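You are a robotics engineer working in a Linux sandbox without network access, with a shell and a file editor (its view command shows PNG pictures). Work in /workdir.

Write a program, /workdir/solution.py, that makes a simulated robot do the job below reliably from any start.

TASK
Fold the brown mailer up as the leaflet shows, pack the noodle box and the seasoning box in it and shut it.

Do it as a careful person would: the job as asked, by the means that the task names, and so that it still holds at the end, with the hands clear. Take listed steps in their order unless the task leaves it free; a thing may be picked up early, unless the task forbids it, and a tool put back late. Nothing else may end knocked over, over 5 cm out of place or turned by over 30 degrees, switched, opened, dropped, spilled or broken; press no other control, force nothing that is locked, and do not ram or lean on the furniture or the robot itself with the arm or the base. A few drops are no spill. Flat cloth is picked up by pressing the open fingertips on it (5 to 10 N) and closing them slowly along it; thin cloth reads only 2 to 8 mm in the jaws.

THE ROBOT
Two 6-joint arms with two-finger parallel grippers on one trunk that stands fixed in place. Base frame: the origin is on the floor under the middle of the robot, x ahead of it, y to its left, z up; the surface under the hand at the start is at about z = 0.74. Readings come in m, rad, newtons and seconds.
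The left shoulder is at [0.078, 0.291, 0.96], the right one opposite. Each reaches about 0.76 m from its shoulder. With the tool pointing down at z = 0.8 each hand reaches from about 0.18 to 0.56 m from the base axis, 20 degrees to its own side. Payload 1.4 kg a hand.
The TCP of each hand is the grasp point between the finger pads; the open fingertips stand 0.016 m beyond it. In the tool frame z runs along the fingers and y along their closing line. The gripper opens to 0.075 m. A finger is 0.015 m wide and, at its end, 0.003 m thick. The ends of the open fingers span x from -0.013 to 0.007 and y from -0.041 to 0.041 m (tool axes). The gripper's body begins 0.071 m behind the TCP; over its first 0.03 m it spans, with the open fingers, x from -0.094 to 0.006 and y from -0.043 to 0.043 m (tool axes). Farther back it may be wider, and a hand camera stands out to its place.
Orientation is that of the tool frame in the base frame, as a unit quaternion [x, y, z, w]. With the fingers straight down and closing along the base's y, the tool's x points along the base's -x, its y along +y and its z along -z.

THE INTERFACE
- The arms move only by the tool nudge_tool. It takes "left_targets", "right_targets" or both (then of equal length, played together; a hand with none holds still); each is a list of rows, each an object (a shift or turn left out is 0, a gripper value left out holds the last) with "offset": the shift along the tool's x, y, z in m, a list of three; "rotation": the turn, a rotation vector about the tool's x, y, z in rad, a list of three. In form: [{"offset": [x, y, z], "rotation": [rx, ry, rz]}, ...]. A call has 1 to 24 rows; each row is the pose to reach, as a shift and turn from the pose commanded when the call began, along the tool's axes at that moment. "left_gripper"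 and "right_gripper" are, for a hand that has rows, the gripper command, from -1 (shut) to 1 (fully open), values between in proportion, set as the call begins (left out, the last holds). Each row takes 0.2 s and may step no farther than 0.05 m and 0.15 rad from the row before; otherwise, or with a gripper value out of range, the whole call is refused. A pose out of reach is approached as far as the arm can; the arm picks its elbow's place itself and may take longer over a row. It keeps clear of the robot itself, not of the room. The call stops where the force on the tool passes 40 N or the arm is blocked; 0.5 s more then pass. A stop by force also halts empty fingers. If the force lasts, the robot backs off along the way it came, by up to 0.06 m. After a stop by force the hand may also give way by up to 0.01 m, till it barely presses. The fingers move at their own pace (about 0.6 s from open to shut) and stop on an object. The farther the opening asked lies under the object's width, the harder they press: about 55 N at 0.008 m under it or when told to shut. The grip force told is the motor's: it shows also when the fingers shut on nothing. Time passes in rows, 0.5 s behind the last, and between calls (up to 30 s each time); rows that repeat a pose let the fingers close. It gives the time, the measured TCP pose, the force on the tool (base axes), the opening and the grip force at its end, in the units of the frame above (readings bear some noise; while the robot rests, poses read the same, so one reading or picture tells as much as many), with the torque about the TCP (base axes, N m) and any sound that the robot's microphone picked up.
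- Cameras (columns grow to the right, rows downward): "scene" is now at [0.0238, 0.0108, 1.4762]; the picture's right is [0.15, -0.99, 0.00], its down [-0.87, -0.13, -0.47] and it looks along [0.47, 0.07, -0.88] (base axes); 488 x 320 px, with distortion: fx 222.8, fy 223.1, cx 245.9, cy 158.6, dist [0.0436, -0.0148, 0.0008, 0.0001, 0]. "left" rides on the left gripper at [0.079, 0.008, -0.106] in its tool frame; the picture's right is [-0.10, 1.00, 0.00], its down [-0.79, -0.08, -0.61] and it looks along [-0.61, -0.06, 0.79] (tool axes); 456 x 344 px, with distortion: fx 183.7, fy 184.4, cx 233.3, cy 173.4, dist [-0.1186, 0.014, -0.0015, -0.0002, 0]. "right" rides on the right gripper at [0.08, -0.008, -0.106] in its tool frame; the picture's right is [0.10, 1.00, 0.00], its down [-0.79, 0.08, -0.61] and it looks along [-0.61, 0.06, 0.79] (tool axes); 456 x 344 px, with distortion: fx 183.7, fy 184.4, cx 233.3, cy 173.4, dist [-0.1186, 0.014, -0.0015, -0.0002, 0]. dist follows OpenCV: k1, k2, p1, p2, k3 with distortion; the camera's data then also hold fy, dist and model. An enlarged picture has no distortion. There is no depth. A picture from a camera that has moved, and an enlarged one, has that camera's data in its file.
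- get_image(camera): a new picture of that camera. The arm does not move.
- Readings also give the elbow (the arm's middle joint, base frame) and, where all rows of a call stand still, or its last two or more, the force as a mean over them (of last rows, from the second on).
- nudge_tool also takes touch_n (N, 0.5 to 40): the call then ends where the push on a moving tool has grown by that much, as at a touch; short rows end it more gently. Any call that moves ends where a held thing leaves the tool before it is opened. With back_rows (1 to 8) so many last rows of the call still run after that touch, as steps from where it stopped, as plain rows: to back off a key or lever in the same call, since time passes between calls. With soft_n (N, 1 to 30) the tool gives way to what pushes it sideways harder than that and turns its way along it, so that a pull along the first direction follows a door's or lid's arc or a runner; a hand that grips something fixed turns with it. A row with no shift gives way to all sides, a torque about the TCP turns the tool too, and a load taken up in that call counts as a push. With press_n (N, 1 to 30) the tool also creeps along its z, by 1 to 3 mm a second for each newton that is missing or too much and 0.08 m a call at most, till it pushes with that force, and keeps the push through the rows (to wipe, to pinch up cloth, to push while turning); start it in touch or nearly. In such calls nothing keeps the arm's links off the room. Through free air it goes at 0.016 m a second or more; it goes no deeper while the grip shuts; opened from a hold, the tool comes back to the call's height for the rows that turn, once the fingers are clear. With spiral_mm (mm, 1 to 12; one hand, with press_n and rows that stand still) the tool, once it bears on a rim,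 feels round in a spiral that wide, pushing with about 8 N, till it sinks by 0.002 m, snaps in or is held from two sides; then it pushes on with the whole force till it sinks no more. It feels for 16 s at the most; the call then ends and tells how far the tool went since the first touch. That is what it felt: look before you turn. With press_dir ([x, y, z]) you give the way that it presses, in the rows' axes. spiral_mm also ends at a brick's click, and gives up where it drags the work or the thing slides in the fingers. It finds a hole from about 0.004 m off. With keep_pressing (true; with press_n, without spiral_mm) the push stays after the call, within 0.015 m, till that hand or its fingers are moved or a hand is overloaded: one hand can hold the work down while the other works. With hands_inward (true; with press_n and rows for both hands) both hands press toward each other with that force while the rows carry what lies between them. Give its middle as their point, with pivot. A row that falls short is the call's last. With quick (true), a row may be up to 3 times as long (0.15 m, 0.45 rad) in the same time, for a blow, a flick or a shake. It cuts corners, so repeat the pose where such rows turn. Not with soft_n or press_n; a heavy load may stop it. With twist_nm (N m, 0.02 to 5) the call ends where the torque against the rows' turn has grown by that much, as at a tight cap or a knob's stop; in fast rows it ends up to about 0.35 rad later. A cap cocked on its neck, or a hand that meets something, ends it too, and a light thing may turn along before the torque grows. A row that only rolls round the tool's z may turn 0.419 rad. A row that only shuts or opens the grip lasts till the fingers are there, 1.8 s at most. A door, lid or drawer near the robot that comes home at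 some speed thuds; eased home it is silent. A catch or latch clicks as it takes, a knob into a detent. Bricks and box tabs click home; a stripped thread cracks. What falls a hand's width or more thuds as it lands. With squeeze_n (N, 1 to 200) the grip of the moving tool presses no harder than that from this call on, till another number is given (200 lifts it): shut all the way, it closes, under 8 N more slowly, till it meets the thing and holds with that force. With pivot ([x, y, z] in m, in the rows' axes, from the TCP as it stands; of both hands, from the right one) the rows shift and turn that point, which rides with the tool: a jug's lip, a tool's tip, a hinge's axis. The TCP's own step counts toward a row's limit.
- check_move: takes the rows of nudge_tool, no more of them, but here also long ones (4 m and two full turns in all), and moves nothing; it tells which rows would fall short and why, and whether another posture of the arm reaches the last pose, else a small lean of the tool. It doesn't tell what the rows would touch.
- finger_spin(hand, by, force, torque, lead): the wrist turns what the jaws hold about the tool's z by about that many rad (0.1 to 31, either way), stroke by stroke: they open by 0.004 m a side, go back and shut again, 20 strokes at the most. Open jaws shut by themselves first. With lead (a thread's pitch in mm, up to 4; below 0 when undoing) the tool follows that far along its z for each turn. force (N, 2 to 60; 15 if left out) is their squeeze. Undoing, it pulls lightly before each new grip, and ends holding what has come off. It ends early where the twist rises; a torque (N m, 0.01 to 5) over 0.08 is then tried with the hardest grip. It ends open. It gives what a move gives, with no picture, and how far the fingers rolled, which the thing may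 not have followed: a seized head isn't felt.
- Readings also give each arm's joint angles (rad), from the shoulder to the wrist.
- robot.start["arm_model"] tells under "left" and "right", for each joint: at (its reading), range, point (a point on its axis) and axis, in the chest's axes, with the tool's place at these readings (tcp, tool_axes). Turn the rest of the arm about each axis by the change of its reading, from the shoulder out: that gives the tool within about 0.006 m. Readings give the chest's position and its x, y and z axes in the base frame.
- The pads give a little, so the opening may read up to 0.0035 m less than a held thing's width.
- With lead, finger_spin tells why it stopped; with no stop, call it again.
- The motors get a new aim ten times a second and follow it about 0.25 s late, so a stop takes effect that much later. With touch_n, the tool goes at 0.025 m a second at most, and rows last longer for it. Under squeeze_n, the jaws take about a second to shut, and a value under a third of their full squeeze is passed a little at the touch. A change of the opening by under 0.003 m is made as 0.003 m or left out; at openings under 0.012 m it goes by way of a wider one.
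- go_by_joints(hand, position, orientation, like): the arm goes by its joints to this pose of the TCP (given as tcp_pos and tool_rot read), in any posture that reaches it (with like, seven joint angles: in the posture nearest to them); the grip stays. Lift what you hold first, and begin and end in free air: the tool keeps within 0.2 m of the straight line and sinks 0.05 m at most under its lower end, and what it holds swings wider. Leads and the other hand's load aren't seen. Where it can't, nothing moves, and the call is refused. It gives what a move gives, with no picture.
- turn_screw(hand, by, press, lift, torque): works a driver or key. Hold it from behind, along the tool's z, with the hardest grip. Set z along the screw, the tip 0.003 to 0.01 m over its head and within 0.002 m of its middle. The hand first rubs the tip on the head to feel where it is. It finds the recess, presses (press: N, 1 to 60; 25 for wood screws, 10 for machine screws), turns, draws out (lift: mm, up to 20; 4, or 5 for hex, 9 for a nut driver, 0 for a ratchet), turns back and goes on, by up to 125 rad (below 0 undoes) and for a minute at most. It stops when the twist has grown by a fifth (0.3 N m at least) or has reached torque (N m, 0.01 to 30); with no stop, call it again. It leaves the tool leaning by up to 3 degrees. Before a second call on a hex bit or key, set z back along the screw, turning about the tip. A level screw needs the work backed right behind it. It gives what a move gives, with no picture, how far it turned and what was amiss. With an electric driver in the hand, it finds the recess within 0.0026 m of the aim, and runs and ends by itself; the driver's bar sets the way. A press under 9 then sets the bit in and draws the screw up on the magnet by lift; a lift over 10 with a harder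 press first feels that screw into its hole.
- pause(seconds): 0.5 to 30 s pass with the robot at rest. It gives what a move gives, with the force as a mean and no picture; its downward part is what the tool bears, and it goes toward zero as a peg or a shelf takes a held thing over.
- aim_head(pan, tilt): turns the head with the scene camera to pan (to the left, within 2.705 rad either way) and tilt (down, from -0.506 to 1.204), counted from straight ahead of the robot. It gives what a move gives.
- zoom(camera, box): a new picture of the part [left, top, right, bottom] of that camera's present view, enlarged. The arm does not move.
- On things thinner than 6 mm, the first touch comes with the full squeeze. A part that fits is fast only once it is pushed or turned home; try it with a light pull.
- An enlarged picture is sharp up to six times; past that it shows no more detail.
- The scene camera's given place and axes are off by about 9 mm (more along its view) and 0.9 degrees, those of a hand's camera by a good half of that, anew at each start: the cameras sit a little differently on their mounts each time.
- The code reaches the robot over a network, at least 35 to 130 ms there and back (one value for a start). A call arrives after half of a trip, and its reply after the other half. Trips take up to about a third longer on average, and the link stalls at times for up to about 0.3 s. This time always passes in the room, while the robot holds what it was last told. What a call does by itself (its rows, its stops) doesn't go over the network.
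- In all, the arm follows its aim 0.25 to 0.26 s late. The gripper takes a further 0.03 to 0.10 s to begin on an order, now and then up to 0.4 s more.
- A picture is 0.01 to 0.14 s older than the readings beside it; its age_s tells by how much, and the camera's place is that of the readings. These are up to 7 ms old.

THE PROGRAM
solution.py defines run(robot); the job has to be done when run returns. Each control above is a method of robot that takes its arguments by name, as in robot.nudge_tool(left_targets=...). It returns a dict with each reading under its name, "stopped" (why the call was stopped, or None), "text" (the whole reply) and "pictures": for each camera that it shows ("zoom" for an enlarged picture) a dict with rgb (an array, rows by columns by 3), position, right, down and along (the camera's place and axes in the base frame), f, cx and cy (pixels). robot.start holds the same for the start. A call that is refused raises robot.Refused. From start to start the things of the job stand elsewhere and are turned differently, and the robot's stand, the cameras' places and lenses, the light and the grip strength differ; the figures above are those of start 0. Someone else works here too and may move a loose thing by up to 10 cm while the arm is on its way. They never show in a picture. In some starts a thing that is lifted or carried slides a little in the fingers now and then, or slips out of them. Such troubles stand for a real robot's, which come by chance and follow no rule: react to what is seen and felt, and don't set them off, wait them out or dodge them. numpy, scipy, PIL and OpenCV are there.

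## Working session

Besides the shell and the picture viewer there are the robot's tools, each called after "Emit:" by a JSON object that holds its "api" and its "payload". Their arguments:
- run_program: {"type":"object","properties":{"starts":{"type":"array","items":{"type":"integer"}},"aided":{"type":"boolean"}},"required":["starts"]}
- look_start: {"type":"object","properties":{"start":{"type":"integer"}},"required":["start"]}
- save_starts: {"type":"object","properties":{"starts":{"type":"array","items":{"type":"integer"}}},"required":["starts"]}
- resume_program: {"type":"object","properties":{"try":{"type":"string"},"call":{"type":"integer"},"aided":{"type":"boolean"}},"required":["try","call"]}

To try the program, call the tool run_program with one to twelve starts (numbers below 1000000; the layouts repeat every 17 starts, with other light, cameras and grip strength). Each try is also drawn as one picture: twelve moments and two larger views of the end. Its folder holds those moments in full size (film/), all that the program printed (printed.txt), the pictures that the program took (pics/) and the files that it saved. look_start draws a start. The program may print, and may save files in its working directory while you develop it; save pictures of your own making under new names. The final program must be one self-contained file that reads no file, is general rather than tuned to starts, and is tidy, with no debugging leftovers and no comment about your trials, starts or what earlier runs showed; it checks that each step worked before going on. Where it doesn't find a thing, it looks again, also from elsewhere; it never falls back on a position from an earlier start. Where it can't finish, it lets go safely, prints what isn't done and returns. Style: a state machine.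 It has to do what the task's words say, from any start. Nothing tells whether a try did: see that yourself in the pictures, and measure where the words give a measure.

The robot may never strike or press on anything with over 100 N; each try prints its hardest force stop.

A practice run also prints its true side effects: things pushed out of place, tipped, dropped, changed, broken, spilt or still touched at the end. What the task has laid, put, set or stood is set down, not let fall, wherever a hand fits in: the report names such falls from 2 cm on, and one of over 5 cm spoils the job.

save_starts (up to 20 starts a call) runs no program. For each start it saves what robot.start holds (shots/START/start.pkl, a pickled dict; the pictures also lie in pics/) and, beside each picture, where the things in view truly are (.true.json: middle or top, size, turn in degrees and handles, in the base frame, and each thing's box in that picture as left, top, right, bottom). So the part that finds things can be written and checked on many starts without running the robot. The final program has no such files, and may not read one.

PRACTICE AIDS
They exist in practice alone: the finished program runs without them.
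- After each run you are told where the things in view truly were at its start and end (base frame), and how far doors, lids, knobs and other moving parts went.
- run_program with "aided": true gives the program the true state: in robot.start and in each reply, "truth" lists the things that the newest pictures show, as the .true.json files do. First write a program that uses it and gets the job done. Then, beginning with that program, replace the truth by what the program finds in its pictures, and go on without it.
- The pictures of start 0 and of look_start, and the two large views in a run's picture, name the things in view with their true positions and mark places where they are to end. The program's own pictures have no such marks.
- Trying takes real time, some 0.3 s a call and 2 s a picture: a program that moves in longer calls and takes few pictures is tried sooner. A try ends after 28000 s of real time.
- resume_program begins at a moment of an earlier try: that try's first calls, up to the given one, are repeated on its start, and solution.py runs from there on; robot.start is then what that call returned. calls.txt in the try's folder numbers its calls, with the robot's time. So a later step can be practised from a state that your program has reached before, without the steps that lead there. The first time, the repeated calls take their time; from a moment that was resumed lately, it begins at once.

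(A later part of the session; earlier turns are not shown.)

Emit:
{"api": "run_program", "payload": {"starts": [204,205,206,207,208,209,211,213,214,215,218,220], "aided": false}}

```text
start 204: the program ran to its end; ended at 1322 s after 648 calls; force stops 0; side effects: none; picture: runs/066_start204/film.png
truly, at the start (base frame, m): brown mailer middle [0.408, -0.043, 0.741], turned -27.0 degrees; noodle box middle [0.5, 0.472, 0.751], turned 47.0 degrees; brown mailer inside top [0.41, -0.039, 0.743], turned -27.0 degrees; seasoning box middle [0.326, -0.277, 0.749], turned 115.0 degrees; brown mailer front wall middle [0.367, -0.123, 0.741], turned to 0.0 degrees (shut 90.0, open 0.0); brown mailer left front ear middle [0.26, -0.066, 0.741], turned to -0.0 degrees (shut 90.0, open 0.0); brown mailer left outer wall middle [0.293, 0.017, 0.741], turned to -0.0 degrees (shut 90.0, open 0.0); brown mailer left wall top middle [0.262, 0.033, 0.741], turned to -0.0 degrees (shut 90.0, open 0.0); brown mailer right front ear middle [0.475, -0.178, 0.741], turned to -0.0 degrees (shut 90.0, open 0.0); brown mailer left inner wall middle [0.231, 0.049, 0.741], turned to -0.0 degrees (shut 90.0, open 0.0); brown mailer back wall middle [0.45, 0.038, 0.741], turned to -0.0 degrees (shut 90.0, open 0.0); brown mailer right outer wall middle [0.524, -0.103, 0.741], turned to -0.0 degrees (shut 90.0, open 0.0); brown mailer left back ear middle [0.342, 0.092, 0.741], turned to 0.0 degrees (shut 90.0, open 0.0); brown mailer right wall top middle [0.554, -0.119, 0.741], turned to 0.0 degrees (shut 90.0, open 0.0); brown mailer right back ear middle [0.557, -0.019, 0.741], turned to 0.0 degrees (shut 90.0, open 0.0); brown mailer right inner wall middle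 [0.585, -0.134, 0.741], turned to 0.0 degrees (shut 90.0, open 0.0)
truly, at the end (base frame, m): brown mailer middle [0.378, -0.006, 0.741], turned -89.0 degrees; noodle box middle [0.388, -0.008, 0.754], turned -89.0 degrees; brown mailer inside top [0.382, -0.006, 0.743], turned -89.0 degrees; seasoning box middle [0.386, -0.008, 0.774], turned -89.0 degrees
truly, parts that move: brown mailer front wall turns from 90 (shut) to 0 (open) degrees: 0 at the start, 0 to 150.7 on the way, 89.2 at the end; brown mailer left front ear turns from 90 (shut) to 0 (open) degrees: -0 at the start, -43.8 to 159.7 on the way, 89.5 at the end; brown mailer left outer wall turns from 90 (shut) to 0 (open) degrees: -0 at the start, -0 to 90.5 on the way, 89.6 at the end; brown mailer left wall top turns from 90 (shut) to 0 (open) degrees: -0 at the start, -0.1 to 99.5 on the way, 89.1 at the end; brown mailer right front ear turns from 90 (shut) to 0 (open) degrees: -0 at the start, -43.8 to 160.2 on the way, 89.5 at the end; brown mailer left inner wall turns from 90 (shut) to 0 (open) degrees: -0 at the start, -0.1 to 103.6 on the way, 90.2 at the end; brown mailer back wall turns from 90 (shut) to 0 (open) degrees: -0 at the start, -0.1 to 148.8 on the way, 91.2 at the end; brown mailer right outer wall turns from 90 (shut) to 0 (open) degrees: -0 at the start, -0 to 90.5 on the way, 89.6 at the end
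The mailer is folded, packed and shut.

start 205: the program ran to its end; ended at 1359 s after 662 calls; force stops 0; side effects: none; picture: runs/066_start205/film.png
truly, at the start (base frame, m): brown mailer middle [0.476, -0.102, 0.741], turned -154.0 degrees; noodle box middle [0.371, 0.34, 0.751], turned 82.0 degrees; brown mailer inside top [0.478, -0.106, 0.743], turned -154.0 degrees; seasoning box middle [0.447, -0.473, 0.749], turned -58.0 degrees; brown mailer right inner wall middle [0.297, -0.19, 0.741], turned to 0.0 degrees (shut 90.0, open 0.0); brown mailer right wall top middle [0.328, -0.175, 0.741], turned to -0.0 degrees (shut 90.0, open 0.0); brown mailer right outer wall middle [0.359, -0.16, 0.741], turned to -0.0 degrees (shut 90.0, open 0.0); brown mailer right back ear middle [0.407, -0.236, 0.741], turned to 0.0 degrees (shut 90.0, open 0.0); brown mailer right front ear middle [0.328, -0.076, 0.741], turned to -0.0 degrees (shut 90.0, open 0.0); brown mailer right lid wing middle [0.456, -0.313, 0.741], turned to 0.0 degrees (shut 90.0, open 0.0); brown mailer back wall middle [0.516, -0.184, 0.741], turned to -0.0 degrees (shut 90.0, open 0.0); brown mailer lid middle [0.555, -0.263, 0.741], turned to -0.0 degrees (shut 90.0, open 0.0); brown mailer front wall middle [0.436, -0.022, 0.741], turned to 0.0 degrees (shut 90.0, open 0.0); brown mailer tuck flap middle [0.593, -0.34, 0.741], turned to -0.0 degrees (shut 90.0, open 0.0); brown mailer left back ear middle [0.624, -0.129, 0.741], turned to 0.0 degrees (shut 90.0, open 0.0); brown mailer left outer wall middle [0.593, -0.045, 0.741], turned to -0.0 degrees (shut 90.0, open 0.0)
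truly, at the end (base frame, m): brown mailer middle [0.349, 0.004, 0.741], turned -84.0 degrees; noodle box middle [0.362, 0.002, 0.754], turned -84.0 degrees; brown mailer inside top [0.353, 0.004, 0.743], turned -84.0 degrees; seasoning box middle [0.362, 0.003, 0.774], turned 96.0 degrees
truly, parts that move: brown mailer right inner wall turns from 90 (shut) to 0 (open) degrees: 0 at the start, 0 to 110.7 on the way, 90.8 at the end; brown mailer right wall top turns from 90 (shut) to 0 (open) degrees: -0 at the start, -0 to 99.1 on the way, 88.5 at the end; brown mailer right outer wall turns from 90 (shut) to 0 (open) degrees: -0 at the start, -0.2 to 90.6 on the way, 89.6 at the end; brown mailer right back ear turns from 90 (shut) to 0 (open) degrees: 0 at the start, -31.8 to 153.2 on the way, 89.5 at the end; brown mailer right front ear turns from 90 (shut) to 0 (open) degrees: -0 at the start, -55.9 to 160.8 on the way, 89.5 at the end; brown mailer right lid wing turns from 90 (shut) to 0 (open) degrees: 0 at the start, 0 to 157 on the way, 93.6 at the end; brown mailer back wall turns from 90 (shut) to 0 (open) degrees: -0 at the start, -0.2 to 147.9 on the way, 91.2 at the end; brown mailer lid turns from 90 (shut) to 0 (open) degrees: -0 at the start, -1.4 to 91.1 on the way, 91.1 at the end
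The mailer is folded, packed and shut.

start 206: the program ran to its end; ended at 1359 s after 661 calls; force stops 0; side effects: none; picture: runs/066_start206/film.png
truly, at the start (base frame, m): brown mailer middle [0.455, 0.065, 0.741], turned -50.0 degrees; noodle box middle [0.437, 0.374, 0.751], turned -117.0 degrees; brown mailer inside top [0.458, 0.067, 0.743], turned -50.0 degrees; seasoning box middle [0.37, -0.159, 0.749], turned 110.0 degrees; brown mailer left inner wall middle [0.328, 0.218, 0.741], turned to 0.0 degrees (shut 90.0, open 0.0); brown mailer left wall top middle [0.35, 0.192, 0.741], turned to 0.0 degrees (shut 90.0, open 0.0); brown mailer left outer wall middle [0.372, 0.165, 0.741], turned to -0.0 degrees (shut 90.0, open 0.0); brown mailer front wall middle [0.386, 0.007, 0.741], turned to 0.0 degrees (shut 90.0, open 0.0); brown mailer left back ear middle [0.447, 0.215, 0.741], turned to 0.0 degrees (shut 90.0, open 0.0); brown mailer left front ear middle [0.309, 0.101, 0.741], turned to -0.0 degrees (shut 90.0, open 0.0); brown mailer right front ear middle [0.464, -0.086, 0.741], turned to -0.0 degrees (shut 90.0, open 0.0); brown mailer left lid wing middle [0.523, 0.264, 0.741], turned to 0.0 degrees (shut 90.0, open 0.0); brown mailer back wall middle [0.525, 0.122, 0.741], turned to -0.0 degrees (shut 90.0, open 0.0); brown mailer right outer wall middle [0.538, -0.036, 0.741], turned to -0.0 degrees (shut 90.0, open 0.0); brown mailer right wall top middle [0.56, -0.062, 0.741], turned to 0.0 degrees (shut 90.0, open 0.0); brown mailer lid middle [0.593, 0.179, 0.741], turned to -0.0 degrees (shut 90.0, open 0.0)
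truly, at the end (base frame, m): brown mailer middle [0.386, 0.006, 0.741], turned -87.0 degrees; noodle box middle [0.399, 0.006, 0.754], turned 93.0 degrees; brown mailer inside top [0.39, 0.006, 0.743], turned -87.0 degrees; seasoning box middle [0.397, 0.003, 0.774], turned -87.0 degrees
truly, parts that move: brown mailer left inner wall turns from 90 (shut) to 0 (open) degrees: 0 at the start, -0.1 to 106.1 on the way, 90.6 at the end; brown mailer left wall top turns from 90 (shut) to 0 (open) degrees: 0 at the start, -0.1 to 99 on the way, 88.7 at the end; brown mailer left outer wall turns from 90 (shut) to 0 (open) degrees: -0 at the start, -0 to 90.4 on the way, 89.6 at the end; brown mailer front wall turns from 90 (shut) to 0 (open) degrees: 0 at the start, 0 to 151.3 on the way, 89.2 at the end; brown mailer left back ear turns from 90 (shut) to 0 (open) degrees: 0 at the start, -28 to 149 on the way, 89.5 at the end; brown mailer left front ear turns from 90 (shut) to 0 (open) degrees: -0 at the start, -45.8 to 159 on the way, 89.5 at the end; brown mailer right front ear turns from 90 (shut) to 0 (open) degrees: -0 at the start, -45.8 to 158.9 on the way, 89.5 at the end; brown mailer left lid wing turns from 90 (shut) to 0 (open) degrees: 0 at the start, 0 to 155.9 on the way, 92.9 at the end
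The mailer is folded, packed and shut.

start 207: the program ran to its end; ended at 1407 s after 691 calls; force stops 0; side effects: none; picture: runs/066_start207/film.png
truly, at the start (base frame, m): brown mailer middle [0.329, -0.082, 0.741], turned -34.0 degrees; noodle box middle [0.351, 0.305, 0.751], turned -41.0 degrees; brown mailer inside top [0.332, -0.079, 0.743], turned -34.0 degrees; seasoning box middle [0.267, -0.331, 0.749], turned -11.0 degrees; brown mailer left back ear middle [0.279, 0.06, 0.741], turned to 0.0 degrees (shut 90.0, open 0.0); brown mailer left lid wing middle [0.339, 0.129, 0.741], turned to 0.0 degrees (shut 90.0, open 0.0); brown mailer back wall middle [0.38, -0.007, 0.741], turned to -0.0 degrees (shut 90.0, open 0.0); brown mailer lid middle [0.43, 0.066, 0.741], turned to -0.0 degrees (shut 90.0, open 0.0); brown mailer left outer wall middle [0.222, -0.009, 0.741], turned to -0.0 degrees (shut 90.0, open 0.0); brown mailer left wall top middle [0.193, 0.01, 0.741], turned to -0.0 degrees (shut 90.0, open 0.0); brown mailer front wall middle [0.279, -0.157, 0.741], turned to 0.0 degrees (shut 90.0, open 0.0); brown mailer tuck flap middle [0.478, 0.137, 0.741], turned to -0.0 degrees (shut 90.0, open 0.0); brown mailer left inner wall middle [0.165, 0.03, 0.741], turned to -0.0 degrees (shut 90.0, open 0.0); brown mailer right front ear middle [0.38, -0.224, 0.741], turned to -0.0 degrees (shut 90.0, open 0.0); brown mailer left front ear middle [0.179, -0.088, 0.741], turned to -0.0 degrees (shut 90.0, open 0.0); brown mailer right lid wing middle [0.522, 0.005, 0.741], turned to 0.0 degrees (shut 90.0, open 0.0)
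truly, at the end (base frame, m): brown mailer middle [0.378, 0.002, 0.741], turned -89.0 degrees; noodle box middle [0.39, 0.001, 0.754], turned -88.0 degrees; brown mailer inside top [0.382, 0.002, 0.743], turned -89.0 degrees; seasoning box middle [0.387, -0.005, 0.774], turned 91.0 degrees
truly, parts that move: brown mailer left back ear turns from 90 (shut) to 0 (open) degrees: 0 at the start, -41.7 to 155.2 on the way, 89.5 at the end; brown mailer left lid wing turns from 90 (shut) to 0 (open) degrees: 0 at the start, -0.1 to 157.2 on the way, 93.6 at the end; brown mailer back wall turns from 90 (shut) to 0 (open) degrees: -0 at the start, -0 to 150.2 on the way, 91.2 at the end; brown mailer lid turns from 90 (shut) to 0 (open) degrees: -0 at the start, -3 to 90.6 on the way, 90.6 at the end; brown mailer left outer wall turns from 90 (shut) to 0 (open) degrees: -0 at the start, -0 to 90.6 on the way, 89.6 at the end; brown mailer left wall top turns from 90 (shut) to 0 (open) degrees: -0 at the start, -0.1 to 99.4 on the way, 89.1 at the end; brown mailer front wall turns from 90 (shut) to 0 (open) degrees: 0 at the start, 0 to 154.7 on the way, 89.2 at the end; brown mailer tuck flap turns from 90 (shut) to 0 (open) degrees: -0 at the start, -0 to 127.4 on the way, 89 at the end
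Trouble in 'make room': the noodle box is no longer where it was
The mailer is folded, packed and shut.

start 208: the program ran to its end; ended at 117 s after 85 calls; force stops 0; side effects: none; picture: runs/066_start208/film.png
truly, at the start (base frame, m): brown mailer middle [0.534, 0.195, 0.741], turned 151.0 degrees; noodle box middle [0.497, 0.489, 0.751], turned -53.0 degrees; brown mailer inside top [0.532, 0.192, 0.743], turned 151.0 degrees; seasoning box middle [0.611, -0.274, 0.749], turned -111.0 degrees; brown mailer right inner wall middle [0.359, 0.291, 0.741], turned to -0.0 degrees (shut 90.0, open 0.0); brown mailer right wall top middle [0.389, 0.275, 0.741], turned to -0.0 degrees (shut 90.0, open 0.0); brown mailer right back ear middle [0.384, 0.176, 0.741], turned to 0.0 degrees (shut 90.0, open 0.0); brown mailer right outer wall middle [0.42, 0.258, 0.741], turned to -0.0 degrees (shut 90.0, open 0.0); brown mailer right lid wing middle [0.35, 0.091, 0.741], turned to 0.0 degrees (shut 90.0, open 0.0); brown mailer right front ear middle [0.47, 0.332, 0.741], turned to -0.0 degrees (shut 90.0, open 0.0); brown mailer back wall middle [0.49, 0.116, 0.741], turned to -0.0 degrees (shut 90.0, open 0.0); brown mailer lid middle [0.447, 0.038, 0.741], turned to -0.0 degrees (shut 90.0, open 0.0); brown mailer front wall middle [0.577, 0.274, 0.741], turned to 0.0 degrees (shut 90.0, open 0.0); brown mailer tuck flap middle [0.406, -0.037, 0.741], turned to -0.0 degrees (shut 90.0, open 0.0); brown mailer left back ear middle [0.597, 0.059, 0.741], turned to 0.0 degrees (shut 90.0, open 0.0); brown mailer left lid wing middle [0.543, -0.016, 0.741], turned to 0.0 degrees (shut 90.0, open 0.0)
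truly, at the end (base frame, m): brown mailer middle [0.534, 0.195, 0.741], turned 151.0 degrees; noodle box middle [0.497, 0.489, 0.751], turned -53.0 degrees; brown mailer inside top [0.532, 0.192, 0.743], turned 151.0 degrees; seasoning box middle [0.611, -0.274, 0.749], turned -111.0 degrees; brown mailer right inner wall middle [0.359, 0.291, 0.741], turned to -0.0 degrees (shut 90.0, open 0.0); brown mailer right wall top middle [0.389, 0.275, 0.741], turned to -0.0 degrees (shut 90.0, open 0.0)
truly, parts that move: brown mailer right inner wall turns from 90 (shut) to 0 (open) degrees: -0 at the start, -0 to -0 on the way, -0 at the end; brown mailer right wall top turns from 90 (shut) to 0 (open) degrees: -0 at the start, -0 to -0 on the way, -0 at the end; brown mailer right back ear turns from 90 (shut) to 0 (open) degrees: 0 at the start, 0 to 0 on the way, 0 at the end; brown mailer right outer wall turns from 90 (shut) to 0 (open) degrees: -0 at the start, -0 to -0 on the way, -0 at the end; brown mailer right lid wing turns from 90 (shut) to 0 (open) degrees: 0 at the start, 0 to 0 on the way, 0 at the end; brown mailer right front ear turns from 90 (shut) to 0 (open) degrees: -0 at the start, -0 to -0 on the way, -0 at the end; brown mailer back wall turns from 90 (shut) to 0 (open) degrees: -0 at the start, -0 to -0 on the way, -0 at the end; brown mailer lid turns from 90 (shut) to 0 (open) degrees: -0 at the start, -0 to -0 on the way, -0 at the end
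Trouble in 'make room': the seasoning box is no longer where it was
Trouble in 'make room': the seasoning box is no longer where it was
Trouble in 'make room': the seasoning box is no longer where it was
Trouble in 'make room': the seasoning box is no longer where it was
Not done: make room, slide the blank, calibrate the arms, lift the edges, fold the back wall, fold the front wall, fold the right ears, fold the left ears, fold the right side, fold the left side, pack the noodle box, pack the seasoning box, fold the right wing, fold the left wing, shut the lid

start 209: the program ran to its end; ended at 1389 s after 659 calls; force stops 1, the hardest at 40 N; side effects: none; picture: runs/066_start209/film.png
truly, at the start (base frame, m): brown mailer middle [0.448, 0.194, 0.741], turned -31.0 degrees; noodle box middle [0.287, 0.537, 0.751], turned 59.0 degrees; brown mailer inside top [0.45, 0.197, 0.743], turned -31.0 degrees; seasoning box middle [0.421, -0.107, 0.749], turned -138.0 degrees; brown mailer left inner wall middle [0.277, 0.296, 0.741], turned to 0.0 degrees (shut 90.0, open 0.0); brown mailer left wall top middle [0.307, 0.278, 0.741], turned to 0.0 degrees (shut 90.0, open 0.0); brown mailer left outer wall middle [0.337, 0.26, 0.741], turned to -0.0 degrees (shut 90.0, open 0.0); brown mailer left back ear middle [0.39, 0.332, 0.741], turned to 0.0 degrees (shut 90.0, open 0.0); brown mailer front wall middle [0.402, 0.116, 0.741], turned to 0.0 degrees (shut 90.0, open 0.0); brown mailer left front ear middle [0.298, 0.179, 0.741], turned to -0.0 degrees (shut 90.0, open 0.0); brown mailer left lid wing middle [0.446, 0.405, 0.741], turned to 0.0 degrees (shut 90.0, open 0.0); brown mailer right front ear middle [0.506, 0.055, 0.741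], turned to -0.0 degrees (shut 90.0, open 0.0); brown mailer back wall middle [0.495, 0.271, 0.741], turned to -0.0 degrees (shut 90.0, open 0.0); brown mailer lid middle [0.54, 0.348, 0.741], turned to -0.0 degrees (shut 90.0, open 0.0); brown mailer right outer wall middle [0.56, 0.127, 0.741], turned to -0.0 degrees (shut 90.0, open 0.0); brown mailer tuck flap middle [0.584, 0.421, 0.741], turned to -0.0 degrees (shut 90.0, open 0.0)
truly, at the end (base frame, m): brown mailer middle [0.378, -0.005, 0.741], turned -89.0 degrees; noodle box middle [0.388, -0.007, 0.754], turned -88.0 degrees; brown mailer inside top [0.382, -0.005, 0.743], turned -89.0 degrees; seasoning box middle [0.386, -0.009, 0.774], turned -89.0 degrees
truly, parts that move: brown mailer left inner wall turns from 90 (shut) to 0 (open) degrees: 0 at the start, -0.1 to 109.1 on the way, 90.8 at the end; brown mailer left wall top turns from 90 (shut) to 0 (open) degrees: 0 at the start, -0.1 to 99.3 on the way, 88.6 at the end; brown mailer left outer wall turns from 90 (shut) to 0 (open) degrees: -0 at the start, -0 to 90.5 on the way, 89.6 at the end; brown mailer left back ear turns from 90 (shut) to 0 (open) degrees: 0 at the start, -31.2 to 151.3 on the way, 89.5 at the end; brown mailer front wall turns from 90 (shut) to 0 (open) degrees: 0 at the start, 0 to 156.3 on the way, 89.1 at the end; brown mailer left front ear turns from 90 (shut) to 0 (open) degrees: -0 at the start, -63.1 to 160.6 on the way, 89.5 at the end; brown mailer left lid wing turns from 90 (shut) to 0 (open) degrees: 0 at the start, -0.1 to 157.2 on the way, 93.8 at the end; brown mailer right front ear turns from 90 (shut) to 0 (open) degrees: -0 at the start, -63.1 to 161.3 on the way, 89.5 at the end
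The mailer is folded, packed and shut.

start 211: the program ran to its end; ended at 1381 s after 658 calls; force stops 0; side effects: none; picture: runs/066_start211/film.png
truly, at the start (base frame, m): brown mailer middle [0.431, 0.215, 0.741], turned -57.0 degrees; noodle box middle [0.519, 0.543, 0.751], turned 24.0 degrees; brown mailer inside top [0.435, 0.218, 0.743], turned -57.0 degrees; seasoning box middle [0.443, -0.121, 0.749], turned -124.0 degrees; brown mailer right front ear middle [0.423, 0.065, 0.741], turned to -0.0 degrees (shut 90.0, open 0.0); brown mailer front wall middle [0.356, 0.166, 0.741], turned to 0.0 degrees (shut 90.0, open 0.0); brown mailer right outer wall middle [0.502, 0.106, 0.741], turned to -0.0 degrees (shut 90.0, open 0.0); brown mailer right wall top middle [0.521, 0.077, 0.741], turned to 0.0 degrees (shut 90.0, open 0.0); brown mailer left front ear middle [0.291, 0.268, 0.741], turned to -0.0 degrees (shut 90.0, open 0.0); brown mailer left inner wall middle [0.323, 0.382, 0.741], turned to 0.0 degrees (shut 90.0, open 0.0); brown mailer right inner wall middle [0.54, 0.049, 0.741], turned to 0.0 degrees (shut 90.0, open 0.0); brown mailer left wall top middle [0.341, 0.354, 0.741], turned to 0.0 degrees (shut 90.0, open 0.0); brown mailer left outer wall middle [0.36, 0.324, 0.741], turned to -0.0 degrees (shut 90.0, open 0.0); brown mailer right back ear middle [0.572, 0.163, 0.741], turned to 0.0 degrees (shut 90.0, open 0.0); brown mailer left back ear middle [0.44, 0.366, 0.741], turned to 0.0 degrees (shut 90.0, open 0.0); brown mailer back wall middle [0.507, 0.265, 0.741], turned to -0.0 degrees (shut 90.0, open 0.0)
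truly, at the end (base frame, m): brown mailer middle [0.375, -0.006, 0.741], turned -89.0 degrees; noodle box middle [0.385, -0.007, 0.754], turned -89.0 degrees; brown mailer inside top [0.379, -0.006, 0.743], turned -89.0 degrees; seasoning box middle [0.384, -0.009, 0.774], turned -89.0 degrees
truly, parts that move: brown mailer right front ear turns from 90 (shut) to 0 (open) degrees: -0 at the start, -61.5 to 158.5 on the way, 89.5 at the end; brown mailer front wall turns from 90 (shut) to 0 (open) degrees: 0 at the start, 0 to 155.8 on the way, 89.3 at the end; brown mailer right outer wall turns from 90 (shut) to 0 (open) degrees: -0 at the start, -0 to 90.5 on the way, 89.6 at the end; brown mailer right wall top turns from 90 (shut) to 0 (open) degrees: 0 at the start, -0.1 to 99.3 on the way, 87.9 at the end; brown mailer left front ear turns from 90 (shut) to 0 (open) degrees: -0 at the start, -61.5 to 161.4 on the way, 89.5 at the end; brown mailer left inner wall turns from 90 (shut) to 0 (open) degrees: 0 at the start, -0.1 to 109.4 on the way, 90.5 at the end; brown mailer right inner wall turns from 90 (shut) to 0 (open) degrees: 0 at the start, -0.1 to 109.6 on the way, 91.4 at the end; brown mailer left wall top turns from 90 (shut) to 0 (open) degrees: 0 at the start, -0.2 to 99.3 on the way, 88.9 at the end
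The mailer is folded, packed and shut.

start 213: the program ran to its end; ended at 998 s after 470 calls; force stops 0; side effects: none; picture: runs/066_start213/film.png
truly, at the start (base frame, m): brown mailer middle [0.46, 0.088, 0.741], turned -150.0 degrees; noodle box middle [0.475, 0.331, 0.751], turned -151.0 degrees; brown mailer inside top [0.462, 0.084, 0.743], turned -150.0 degrees; seasoning box middle [0.428, -0.321, 0.749], turned -12.0 degrees; brown mailer right back ear middle [0.399, -0.05, 0.741], turned to 0.0 degrees (shut 90.0, open 0.0); brown mailer right inner wall middle [0.287, -0.012, 0.741], turned to -0.0 degrees (shut 90.0, open 0.0); brown mailer right wall top middle [0.317, 0.006, 0.741], turned to -0.0 degrees (shut 90.0, open 0.0); brown mailer right lid wing middle [0.454, -0.123, 0.741], turned to 0.0 degrees (shut 90.0, open 0.0); brown mailer right outer wall middle [0.347, 0.023, 0.741], turned to -0.0 degrees (shut 90.0, open 0.0); brown mailer right front ear middle [0.31, 0.105, 0.741], turned to -0.0 degrees (shut 90.0, open 0.0); brown mailer back wall middle [0.505, 0.009, 0.741], turned to -0.0 degrees (shut 90.0, open 0.0); brown mailer lid middle [0.549, -0.068, 0.741], turned to -0.0 degrees (shut 90.0, open 0.0); brown mailer tuck flap middle [0.592, -0.142, 0.741], turned to -0.0 degrees (shut 90.0, open 0.0); brown mailer front wall middle [0.415, 0.166, 0.741], turned to 0.0 degrees (shut 90.0, open 0.0); brown mailer left lid wing middle [0.645, -0.013, 0.741], turned to 0.0 degrees (shut 90.0, open 0.0); brown mailer left back ear middle [0.609, 0.071, 0.741], turned to 0.0 degrees (shut 90.0, open 0.0)
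truly, at the end (base frame, m): brown mailer middle [0.38, 0.004, 0.741], turned -91.0 degrees; noodle box middle [0.467, 0.465, 0.751], turned -179.0 degrees; brown mailer inside top [0.384, 0.004, 0.743], turned -91.0 degrees; seasoning box middle [0.414, -0.453, 0.749], turned -1.0 degrees
truly, parts that move: brown mailer right back ear turns from 90 (shut) to 0 (open) degrees: 0 at the start, -34 to 155.5 on the way, 92.7 at the end; brown mailer right inner wall turns from 90 (shut) to 0 (open) degrees: -0 at the start, -0.1 to -0 on the way, -0.1 at the end; brown mailer right wall top turns from 90 (shut) to 0 (open) degrees: -0 at the start, -0.1 to -0 on the way, -0.1 at the end; brown mailer right lid wing turns from 90 (shut) to 0 (open) degrees: 0 at the start, 0 to 3.8 on the way, 1.1 at the end; brown mailer right outer wall turns from 90 (shut) to 0 (open) degrees: -0 at the start, -0 to 0.9 on the way, 0.3 at the end; brown mailer right front ear turns from 90 (shut) to 0 (open) degrees: -0 at the start, -33 to 160.2 on the way, 95.6 at the end; brown mailer back wall turns from 90 (shut) to 0 (open) degrees: -0 at the start, -0.1 to 148.3 on the way, 73 at the end; brown mailer lid turns from 90 (shut) to 0 (open) degrees: -0 at the start, -0.4 to 11.1 on the way, 1.3 at the end
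Trouble in 'fold the left ears': the ears do not stay square
Trouble in 'fold the left ears': the ears do not stay square
Trouble in 'fold the left ears': the ears do not stay square
Trouble in 'fold the left ears': the ears do not stay square
Not done: fold the left ears, fold the right side, fold the left side, pack the noodle box, pack the seasoning box, fold the right wing, fold the left wing, shut the lid

start 214: the program ran to its end; ended at 1422 s after 708 calls; force stops 0; side effects: none; picture: runs/066_start214/film.png
truly, at the start (base frame, m): brown mailer middle [0.329, 0.057, 0.741], turned -79.0 degrees; noodle box middle [0.385, 0.446, 0.751], turned 109.0 degrees; brown mailer inside top [0.333, 0.058, 0.743], turned -79.0 degrees; seasoning box middle [0.288, -0.23, 0.749], turned 1.0 degrees; brown mailer right front ear middle [0.266, -0.079, 0.741], turned to -0.0 degrees (shut 90.0, open 0.0); brown mailer front wall middle [0.241, 0.039, 0.741], turned to 0.0 degrees (shut 90.0, open 0.0); brown mailer right outer wall middle [0.355, -0.07, 0.741], turned to -0.0 degrees (shut 90.0, open 0.0); brown mailer left wall top middle [0.296, 0.219, 0.741], turned to 0.0 degrees (shut 90.0, open 0.0); brown mailer left outer wall middle [0.303, 0.184, 0.741], turned to -0.0 degrees (shut 90.0, open 0.0); brown mailer left inner wall middle [0.289, 0.252, 0.741], turned to 0.0 degrees (shut 90.0, open 0.0); brown mailer left back ear middle [0.392, 0.194, 0.741], turned to 0.0 degrees (shut 90.0, open 0.0); brown mailer right wall top middle [0.362, -0.104, 0.741], turned to 0.0 degrees (shut 90.0, open 0.0); brown mailer right inner wall middle [0.369, -0.138, 0.741], turned to 0.0 degrees (shut 90.0, open 0.0); brown mailer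 left front ear middle [0.218, 0.158, 0.741], turned to -0.0 degrees (shut 90.0, open 0.0); brown mailer right back ear middle [0.441, -0.044, 0.741], turned to 0.0 degrees (shut 90.0, open 0.0); brown mailer left lid wing middle [0.484, 0.201, 0.741], turned to 0.0 degrees (shut 90.0, open 0.0)
truly, at the end (base frame, m): brown mailer middle [0.365, 0.01, 0.741], turned -88.0 degrees; noodle box middle [0.376, 0.009, 0.754], turned 92.0 degrees; brown mailer inside top [0.369, 0.01, 0.743], turned -88.0 degrees; seasoning box middle [0.374, 0.011, 0.774], turned 92.0 degrees
truly, parts that move: brown mailer right front ear turns from 90 (shut) to 0 (open) degrees: -0 at the start, -57.1 to 160 on the way, 89.5 at the end; brown mailer front wall turns from 90 (shut) to 0 (open) degrees: 0 at the start, 0 to 154.5 on the way, 89.2 at the end; brown mailer right outer wall turns from 90 (shut) to 0 (open) degrees: -0 at the start, -0 to 90.5 on the way, 89.6 at the end; brown mailer left wall top turns from 90 (shut) to 0 (open) degrees: 0 at the start, -0.1 to 99.2 on the way, 88.2 at the end; brown mailer left outer wall turns from 90 (shut) to 0 (open) degrees: -0 at the start, -0 to 90.6 on the way, 89.6 at the end; brown mailer left inner wall turns from 90 (shut) to 0 (open) degrees: 0 at the start, 0 to 110.9 on the way, 91.1 at the end; brown mailer left back ear turns from 90 (shut) to 0 (open) degrees: 0 at the start, -36.6 to 152.5 on the way, 89.5 at the end; brown mailer right wall top turns from 90 (shut) to 0 (open) degrees: 0 at the start, 0 to 99.2 on the way, 88.4 at the end
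The mailer is folded, packed and shut.

start 215: the program ran to its end; ended at 1397 s after 681 calls; force stops 0; side effects: none; picture: runs/066_start215/film.png
truly, at the start (base frame, m): brown mailer middle [0.34, -0.002, 0.741], turned -139.0 degrees; noodle box middle [0.36, 0.34, 0.751], turned 31.0 degrees; brown mailer inside top [0.342, -0.005, 0.743], turned -139.0 degrees; seasoning box middle [0.369, -0.495, 0.749], turned -111.0 degrees; brown mailer front wall middle [0.281, 0.066, 0.741], turned to 0.0 degrees (shut 90.0, open 0.0); brown mailer right lid wing middle [0.374, -0.211, 0.741], turned to 0.0 degrees (shut 90.0, open 0.0); brown mailer right back ear middle [0.307, -0.149, 0.741], turned to 0.0 degrees (shut 90.0, open 0.0); brown mailer right front ear middle [0.19, -0.014, 0.741], turned to -0.0 degrees (shut 90.0, open 0.0); brown mailer left front ear middle [0.373, 0.144, 0.741], turned to -0.0 degrees (shut 90.0, open 0.0); brown mailer lid middle [0.457, -0.138, 0.741], turned to -0.0 degrees (shut 90.0, open 0.0); brown mailer right outer wall middle [0.242, -0.087, 0.741], turned to -0.0 degrees (shut 90.0, open 0.0); brown mailer right wall top middle [0.215, -0.11, 0.741], turned to -0.0 degrees (shut 90.0, open 0.0); brown mailer back wall middle [0.399, -0.071, 0.741], turned to -0.0 degrees (shut 90.0, open 0.0); brown mailer left outer wall middle [0.438, 0.083, 0.741], turned to -0.0 degrees (shut 90.0, open 0.0); brown mailer right inner wall middle [0.189, -0.132, 0.741], turned to 0.0 degrees (shut 90.0, open 0.0); brown mailer tuck flap middle [0.513, -0.202, 0.741], turned to -0.0 degrees (shut 90.0, open 0.0)
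truly, at the end (base frame, m): brown mailer middle [0.365, 0.009, 0.741], turned -88.0 degrees; noodle box middle [0.375, 0.01, 0.754], turned -87.0 degrees; brown mailer inside top [0.369, 0.01, 0.743], turned -88.0 degrees; seasoning box middle [0.372, 0.008, 0.774], turned 92.0 degrees
truly, parts that move: brown mailer front wall turns from 90 (shut) to 0 (open) degrees: 0 at the start, 0 to 153.2 on the way, 89.3 at the end; brown mailer right lid wing turns from 90 (shut) to 0 (open) degrees: 0 at the start, 0 to 154.9 on the way, 92.3 at the end; brown mailer right back ear turns from 90 (shut) to 0 (open) degrees: 0 at the start, -33.9 to 156.4 on the way, 89.5 at the end; brown mailer right front ear turns from 90 (shut) to 0 (open) degrees: -0 at the start, -52.8 to 161 on the way, 89.5 at the end; brown mailer left front ear turns from 90 (shut) to 0 (open) degrees: -0 at the start, -52.8 to 160.4 on the way, 89.5 at the end; brown mailer lid turns from 90 (shut) to 0 (open) degrees: -0 at the start, -1.7 to 91.2 on the way, 91.2 at the end; brown mailer right outer wall turns from 90 (shut) to 0 (open) degrees: -0 at the start, -0 to 90.6 on the way, 89.6 at the end; brown mailer right wall top turns from 90 (shut) to 0 (open) degrees: -0 at the start, -0 to 99.2 on the way, 89.2 at the end
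The mailer is folded, packed and shut.

start 218: the program ran to its end; ended at 1307 s after 631 calls; force stops 0; side effects: none; picture: runs/066_start218/film.png
truly, at the start (base frame, m): brown mailer middle [0.418, 0.219, 0.741], turned 57.0 degrees; noodle box middle [0.36, 0.563, 0.751], turned -179.0 degrees; brown mailer inside top [0.414, 0.221, 0.743], turned 57.0 degrees; seasoning box middle [0.478, -0.186, 0.749], turned -96.0 degrees; brown mailer right lid wing middle [0.328, 0.41, 0.741], turned to 0.0 degrees (shut 90.0, open 0.0); brown mailer right back ear middle [0.41, 0.369, 0.741], turned to 0.0 degrees (shut 90.0, open 0.0); brown mailer lid middle [0.268, 0.318, 0.741], turned to -0.0 degrees (shut 90.0, open 0.0); brown mailer back wall middle [0.342, 0.269, 0.741], turned to -0.0 degrees (shut 90.0, open 0.0); brown mailer tuck flap middle [0.197, 0.365, 0.741], turned to -0.0 degrees (shut 90.0, open 0.0); brown mailer right outer wall middle [0.489, 0.327, 0.741], turned to -0.0 degrees (shut 90.0, open 0.0); brown mailer right wall top middle [0.509, 0.356, 0.741], turned to 0.0 degrees (shut 90.0, open 0.0); brown mailer right inner wall middle [0.528, 0.385, 0.741], turned to 0.0 degrees (shut 90.0, open 0.0); brown mailer left lid wing middle [0.207, 0.226, 0.741], turned to 0.0 degrees (shut 90.0, open 0.0); brown mailer left back ear middle [0.277, 0.167, 0.741], turned to 0.0 degrees (shut 90.0, open 0.0); brown mailer right front ear middle [0.559, 0.271, 0.741], turned to -0.0 degrees (shut 90.0, open 0.0); brown mailer front wall middle [0.493, 0.169, 0.741], turned to 0.0 degrees (shut 90.0, open 0.0)
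truly, at the end (base frame, m): brown mailer middle [0.373, 0.0, 0.741], turned -86.0 degrees; noodle box middle [0.382, 0.002, 0.754], turned 94.0 degrees; brown mailer inside top [0.377, 0.0, 0.743], turned -86.0 degrees; seasoning box middle [0.381, 0.001, 0.774], turned -86.0 degrees
truly, parts that move: brown mailer right lid wing turns from 90 (shut) to 0 (open) degrees: 0 at the start, 0 to 157.6 on the way, 94 at the end; brown mailer right back ear turns from 90 (shut) to 0 (open) degrees: 0 at the start, -30.9 to 155.5 on the way, 89.5 at the end; brown mailer lid turns from 90 (shut) to 0 (open) degrees: -0 at the start, -1.7 to 90.9 on the way, 90.9 at the end; brown mailer back wall turns from 90 (shut) to 0 (open) degrees: -0 at the start, -0.1 to 147.7 on the way, 91.2 at the end; brown mailer tuck flap turns from 90 (shut) to 0 (open) degrees: -0 at the start, -0 to 119 on the way, 88.8 at the end; brown mailer right outer wall turns from 90 (shut) to 0 (open) degrees: -0 at the start, -0 to 90.5 on the way, 89.6 at the end; brown mailer right wall top turns from 90 (shut) to 0 (open) degrees: 0 at the start, 0 to 99.2 on the way, 87.2 at the end; brown mailer right inner wall turns from 90 (shut) to 0 (open) degrees: 0 at the start, 0 to 110.9 on the way, 92.1 at the end
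The mailer is folded, packed and shut.

start 220: the program ran to its end; ended at 1351 s after 653 calls; force stops 0; side effects: none; picture: runs/066_start220/film.png
truly, at the start (base frame, m): brown mailer middle [0.438, -0.155, 0.741], turned 30.0 degrees; noodle box middle [0.441, 0.278, 0.751], turned 29.0 degrees; brown mailer inside top [0.436, -0.152, 0.743], turned 30.0 degrees; seasoning box middle [0.449, -0.402, 0.749], turned -143.0 degrees; brown mailer left front ear middle [0.378, -0.293, 0.741], turned to -0.0 degrees (shut 90.0, open 0.0); brown mailer tuck flap middle [0.305, 0.074, 0.741], turned to -0.0 degrees (shut 90.0, open 0.0); brown mailer left inner wall middle [0.265, -0.255, 0.741], turned to -0.0 degrees (shut 90.0, open 0.0); brown mailer left wall top middle [0.295, -0.238, 0.741], turned to -0.0 degrees (shut 90.0, open 0.0); brown mailer left outer wall middle [0.325, -0.22, 0.741], turned to -0.0 degrees (shut 90.0, open 0.0); brown mailer right lid wing middle [0.443, 0.056, 0.741], turned to 0.0 degrees (shut 90.0, open 0.0)
truly, at the end (base frame, m): brown mailer middle [0.367, -0.007, 0.741], turned -88.0 degrees; noodle box middle [0.378, -0.006, 0.754], turned -87.0 degrees; brown mailer inside top [0.371, -0.007, 0.743], turned -88.0 degrees; seasoning box middle [0.376, -0.007, 0.774], turned -88.0 degrees
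truly, parts that move: brown mailer left front ear turns from 90 (shut) to 0 (open) degrees: -0 at the start, -68 to 159.3 on the way, 89.5 at the end; brown mailer tuck flap turns from 90 (shut) to 0 (open) degrees: -0 at the start, -0 to 117.7 on the way, 88.5 at the end; brown mailer left inner wall turns from 90 (shut) to 0 (open) degrees: -0 at the start, -0 to 107.8 on the way, 90.3 at the end; brown mailer left wall top turns from 90 (shut) to 0 (open) degrees: -0 at the start, -0.1 to 99.5 on the way, 89 at the end; brown mailer left outer wall turns from 90 (shut) to 0 (open) degrees: -0 at the start, -0 to 90.5 on the way, 89.6 at the end; brown mailer right lid wing turns from 90 (shut) to 0 (open) degrees: 0 at the start, 0 to 157.6 on the way, 94 at the end; brown mailer right back ear turns from 90 (shut) to 0 (open) degrees: 0 at the start, -37.6 to 157.2 on the way, 89.5 at the end; brown mailer lid turns from 90 (shut) to 0 (open) degrees: -0 at the start, -2.1 to 91.1 on the way, 91.1 at the end
Trouble in 'make room': the noodle box is no longer where it was
The mailer is folded, packed and shut.
```

View /workdir/runs/066_start208/film.png

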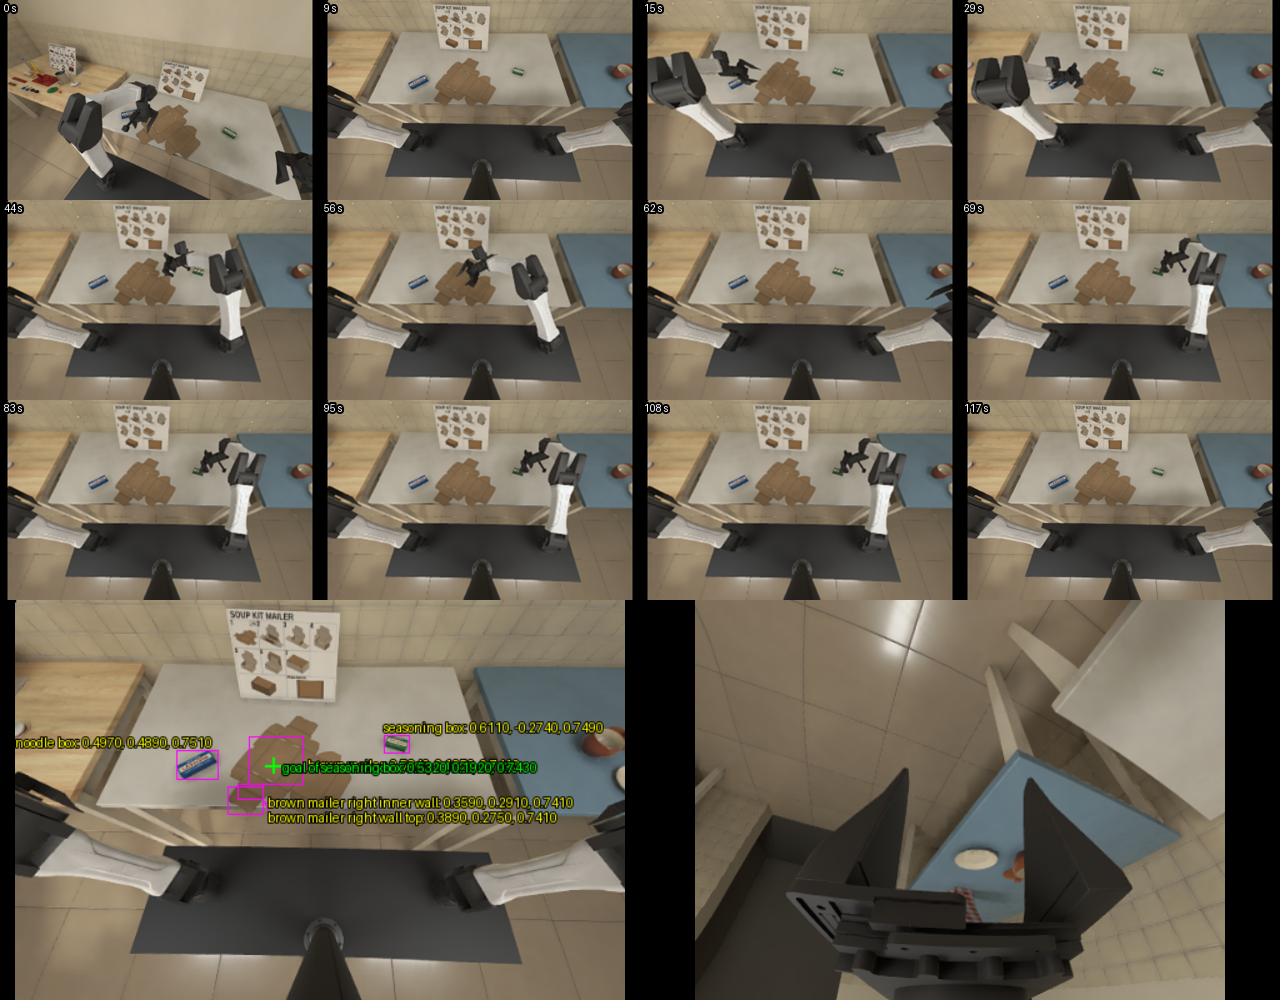

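```bash
cd /workdir; ls runs/066_start208/pics | tail -42; cut -c1-150 runs/066_start208/calls.txt | tail -48
```

```text
057_right.json
057_right.png
061_zoom.json
061_zoom.png
064_zoom.json
064_zoom.png
065_zoom.json
065_zoom.png
066_zoom.json
066_zoom.png
067_zoom.json
067_zoom.png
070_right.json
070_right.png
073_zoom.json
073_zoom.png
076_zoom.json
076_zoom.png
077_zoom.json
077_zoom.png
078_zoom.json
078_zoom.png
079_zoom.json
079_zoom.png
082_right.json
082_right.png
086_zoom.json
086_zoom.png
089_zoom.json
089_zoom.png
090_zoom.json
090_zoom.png
091_zoom.json
091_zoom.png
092_zoom.json
092_zoom.png
094_right.json
094_right.png
099_zoom.json
099_zoom.png
102_zoom.json
102_zoom.png
38 55.9 s get_image
39 61.6 s nudge_tool
40 62.6 s nudge_tool
41 62.7 s zoom
42 63.6 s get_image
43 63.8 s zoom
44 64.0 s zoom
45 64.2 s zoom
46 68.9 s nudge_tool
47 69.0 s get_image
48 69.8 s nudge_tool
49 71.0 s nudge_tool
50 72.6 s nudge_tool
51 72.7 s zoom
52 77.3 s nudge_tool
53 77.4 s zoom
54 77.6 s zoom
55 77.8 s zoom
56 77.9 s zoom
57 82.5 s nudge_tool
58 82.6 s get_image
59 83.5 s nudge_tool
60 84.7 s nudge_tool
61 84.8 s zoom
62 89.2 s nudge_tool
63 89.3 s zoom
64 89.5 s zoom
65 89.8 s zoom
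66 89.9 s zoom
67 94.5 s nudge_tool
68 94.6 s get_image
69 95.5 s nudge_tool
70 96.7 s nudge_tool
71 98.2 s nudge_tool
72 98.4 s zoom
73 103.0 s nudge_tool
74 103.1 s zoom
75 103.3 s zoom
76 103.5 s zoom
77 103.7 s zoom
78 108.3 s nudge_tool
79 108.4 s get_image
80 109.2 s nudge_tool
81 110.4 s nudge_tool
82 112.0 s nudge_tool
83 112.1 s zoom
84 116.8 s nudge_tool
85 116.9 s zoom
```

```bash
cd /workdir && python3 - <<'EOF'
from PIL import Image
ims=[Image.open(f'runs/066_start208/pics/{n}.png').convert('RGB') for n in ('057_right','070_right','082_right','094_right')]
W=Image.new('RGB',(456*2*2//1,344*2*2//1))
for i,im in enumerate(ims): W.paste(im.resize((912,688),Image.LANCZOS),(912*(i%2),688*(i//2)))
W.resize((1368,1032)).save('/tmp/m1.png')
EOF
cat runs/066_start208/pics/057_right.json; ls runs/066_start208/pics | head -60 | tr '\n' ' '; cat dev/load.py | head -40
```

```text
{"position": [0.5695, -0.4136, 0.8213], "right": [-0.9607, 0.277, -0.0217], "down": [0.0196, 0.1456, 0.9891], "along": [0.2772, 0.9498, -0.1453], "f": 183.7, "cx": 233.3, "cy": 173.4, "fy": 184.4, "dist": [-0.1186, 0.014, -0.0015, -0.0002, 0], "model": "radial", "age_s": 0.024}000_left.json 000_left.png 000_right.json 000_right.png 000_scene.json 000_scene.png 008_scene.json 008_scene.png 009_scene.json 009_scene.png 010_zoom.json 010_zoom.png 011_zoom.json 011_zoom.png 012_zoom.json 012_zoom.png 013_zoom.json 013_zoom.png 014_zoom.json 014_zoom.png 015_zoom.json 015_zoom.png 016_zoom.json 016_zoom.png 017_zoom.json 017_zoom.png 020_left.json 020_left.png 022_left.json 022_left.png 025_left.json 025_left.png 027_left.json 027_left.png 030_left.json 030_left.png 033_left.json 033_left.png 038_right.json 038_right.png 040_right.json 040_right.png 043_right.json 043_right.png 045_right.json 045_right.png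 050_zoom.json 050_zoom.png 051_scene.json 051_scene.png 052_zoom.json 052_zoom.png 053_zoom.json 053_zoom.png 054_zoom.json 054_zoom.png 057_right.json 057_right.png 061_zoom.json 061_zoom.png import glob,pickle,json,sys,os,time
for f in sorted(glob.glob('/workdir/src/*.py')): exec(compile(open(f).read(),f,'exec'))
np.set_printoptions(precision=2,suppress=True,linewidth=200)
def overlay(pic,m=None,scale=2,mask=True):
    im=cv2.resize(pic.rgb[:,:,::-1],None,fx=scale,fy=scale,interpolation=cv2.INTER_CUBIC).copy()
    if mask:
        cs,_=cv2.findContours(cv2.resize(pic.covered,None,fx=scale,fy=scale),cv2.RETR_LIST,cv2.CHAIN_APPROX_NONE); cv2.drawContours(im,cs,-1,(255,255,0),1)
    if m is not None:
        e=Edges(m,pic)
        for p,r in zip(e.pixels,e.rim): cv2.circle(im,tuple(((p+.5)*scale-.5).round().astype(int)),1,(0,0,255) if r else (0,255,0),-1)
    return im
def grid(ims,cols,out='/tmp/a.png'):
    h=max(i.shape[0] for i in ims);w=max(i.shape[1] for i in ims)
    ims=[cv2.copyMakeBorder(i,0,h-i.shape[0],0,w-i.shape[1],cv2.BORDER_CONSTANT) for i in ims]
    while len(ims)%cols: ims.append(np.zeros_like(ims[0]))
    cv2.imwrite(out,np.vstack([np.hstack(ims[i:i+cols]) for i in range(0,len(ims),cols)]))
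class Fake:
    def __init__(s,i): s.start=pickle.load(open(f'/workdir/shots/{i}/start.pkl','rb'))
def true_things(i):
    T={}
    for f in glob.glob(f'/workdir/shots/{i}/pics/*.true.json'):
        for t in json.load(open(f))['things']: T[t['name']]=t
    return T
_cwd=os.getcwd(); os.chdir('/tmp'); exec(open('/workdir/dev/hooks.py').read()); os.chdir(_cwd)
def log(*a): print(*a)
def loadck(f):
    _classes(); n,ang,e=pickle.load(open(f,'rb')); return _dec(e,{})
def runpic(f):
    d=json.load(open(f[:-4]+'.json')); d={k:np.array(v) if isinstance(v,list) else v for k,v in d.items()}; d['rgb']=cv2.imread(f)[:,:,::-1].copy(); return d
np.set_printoptions(precision=2)
```

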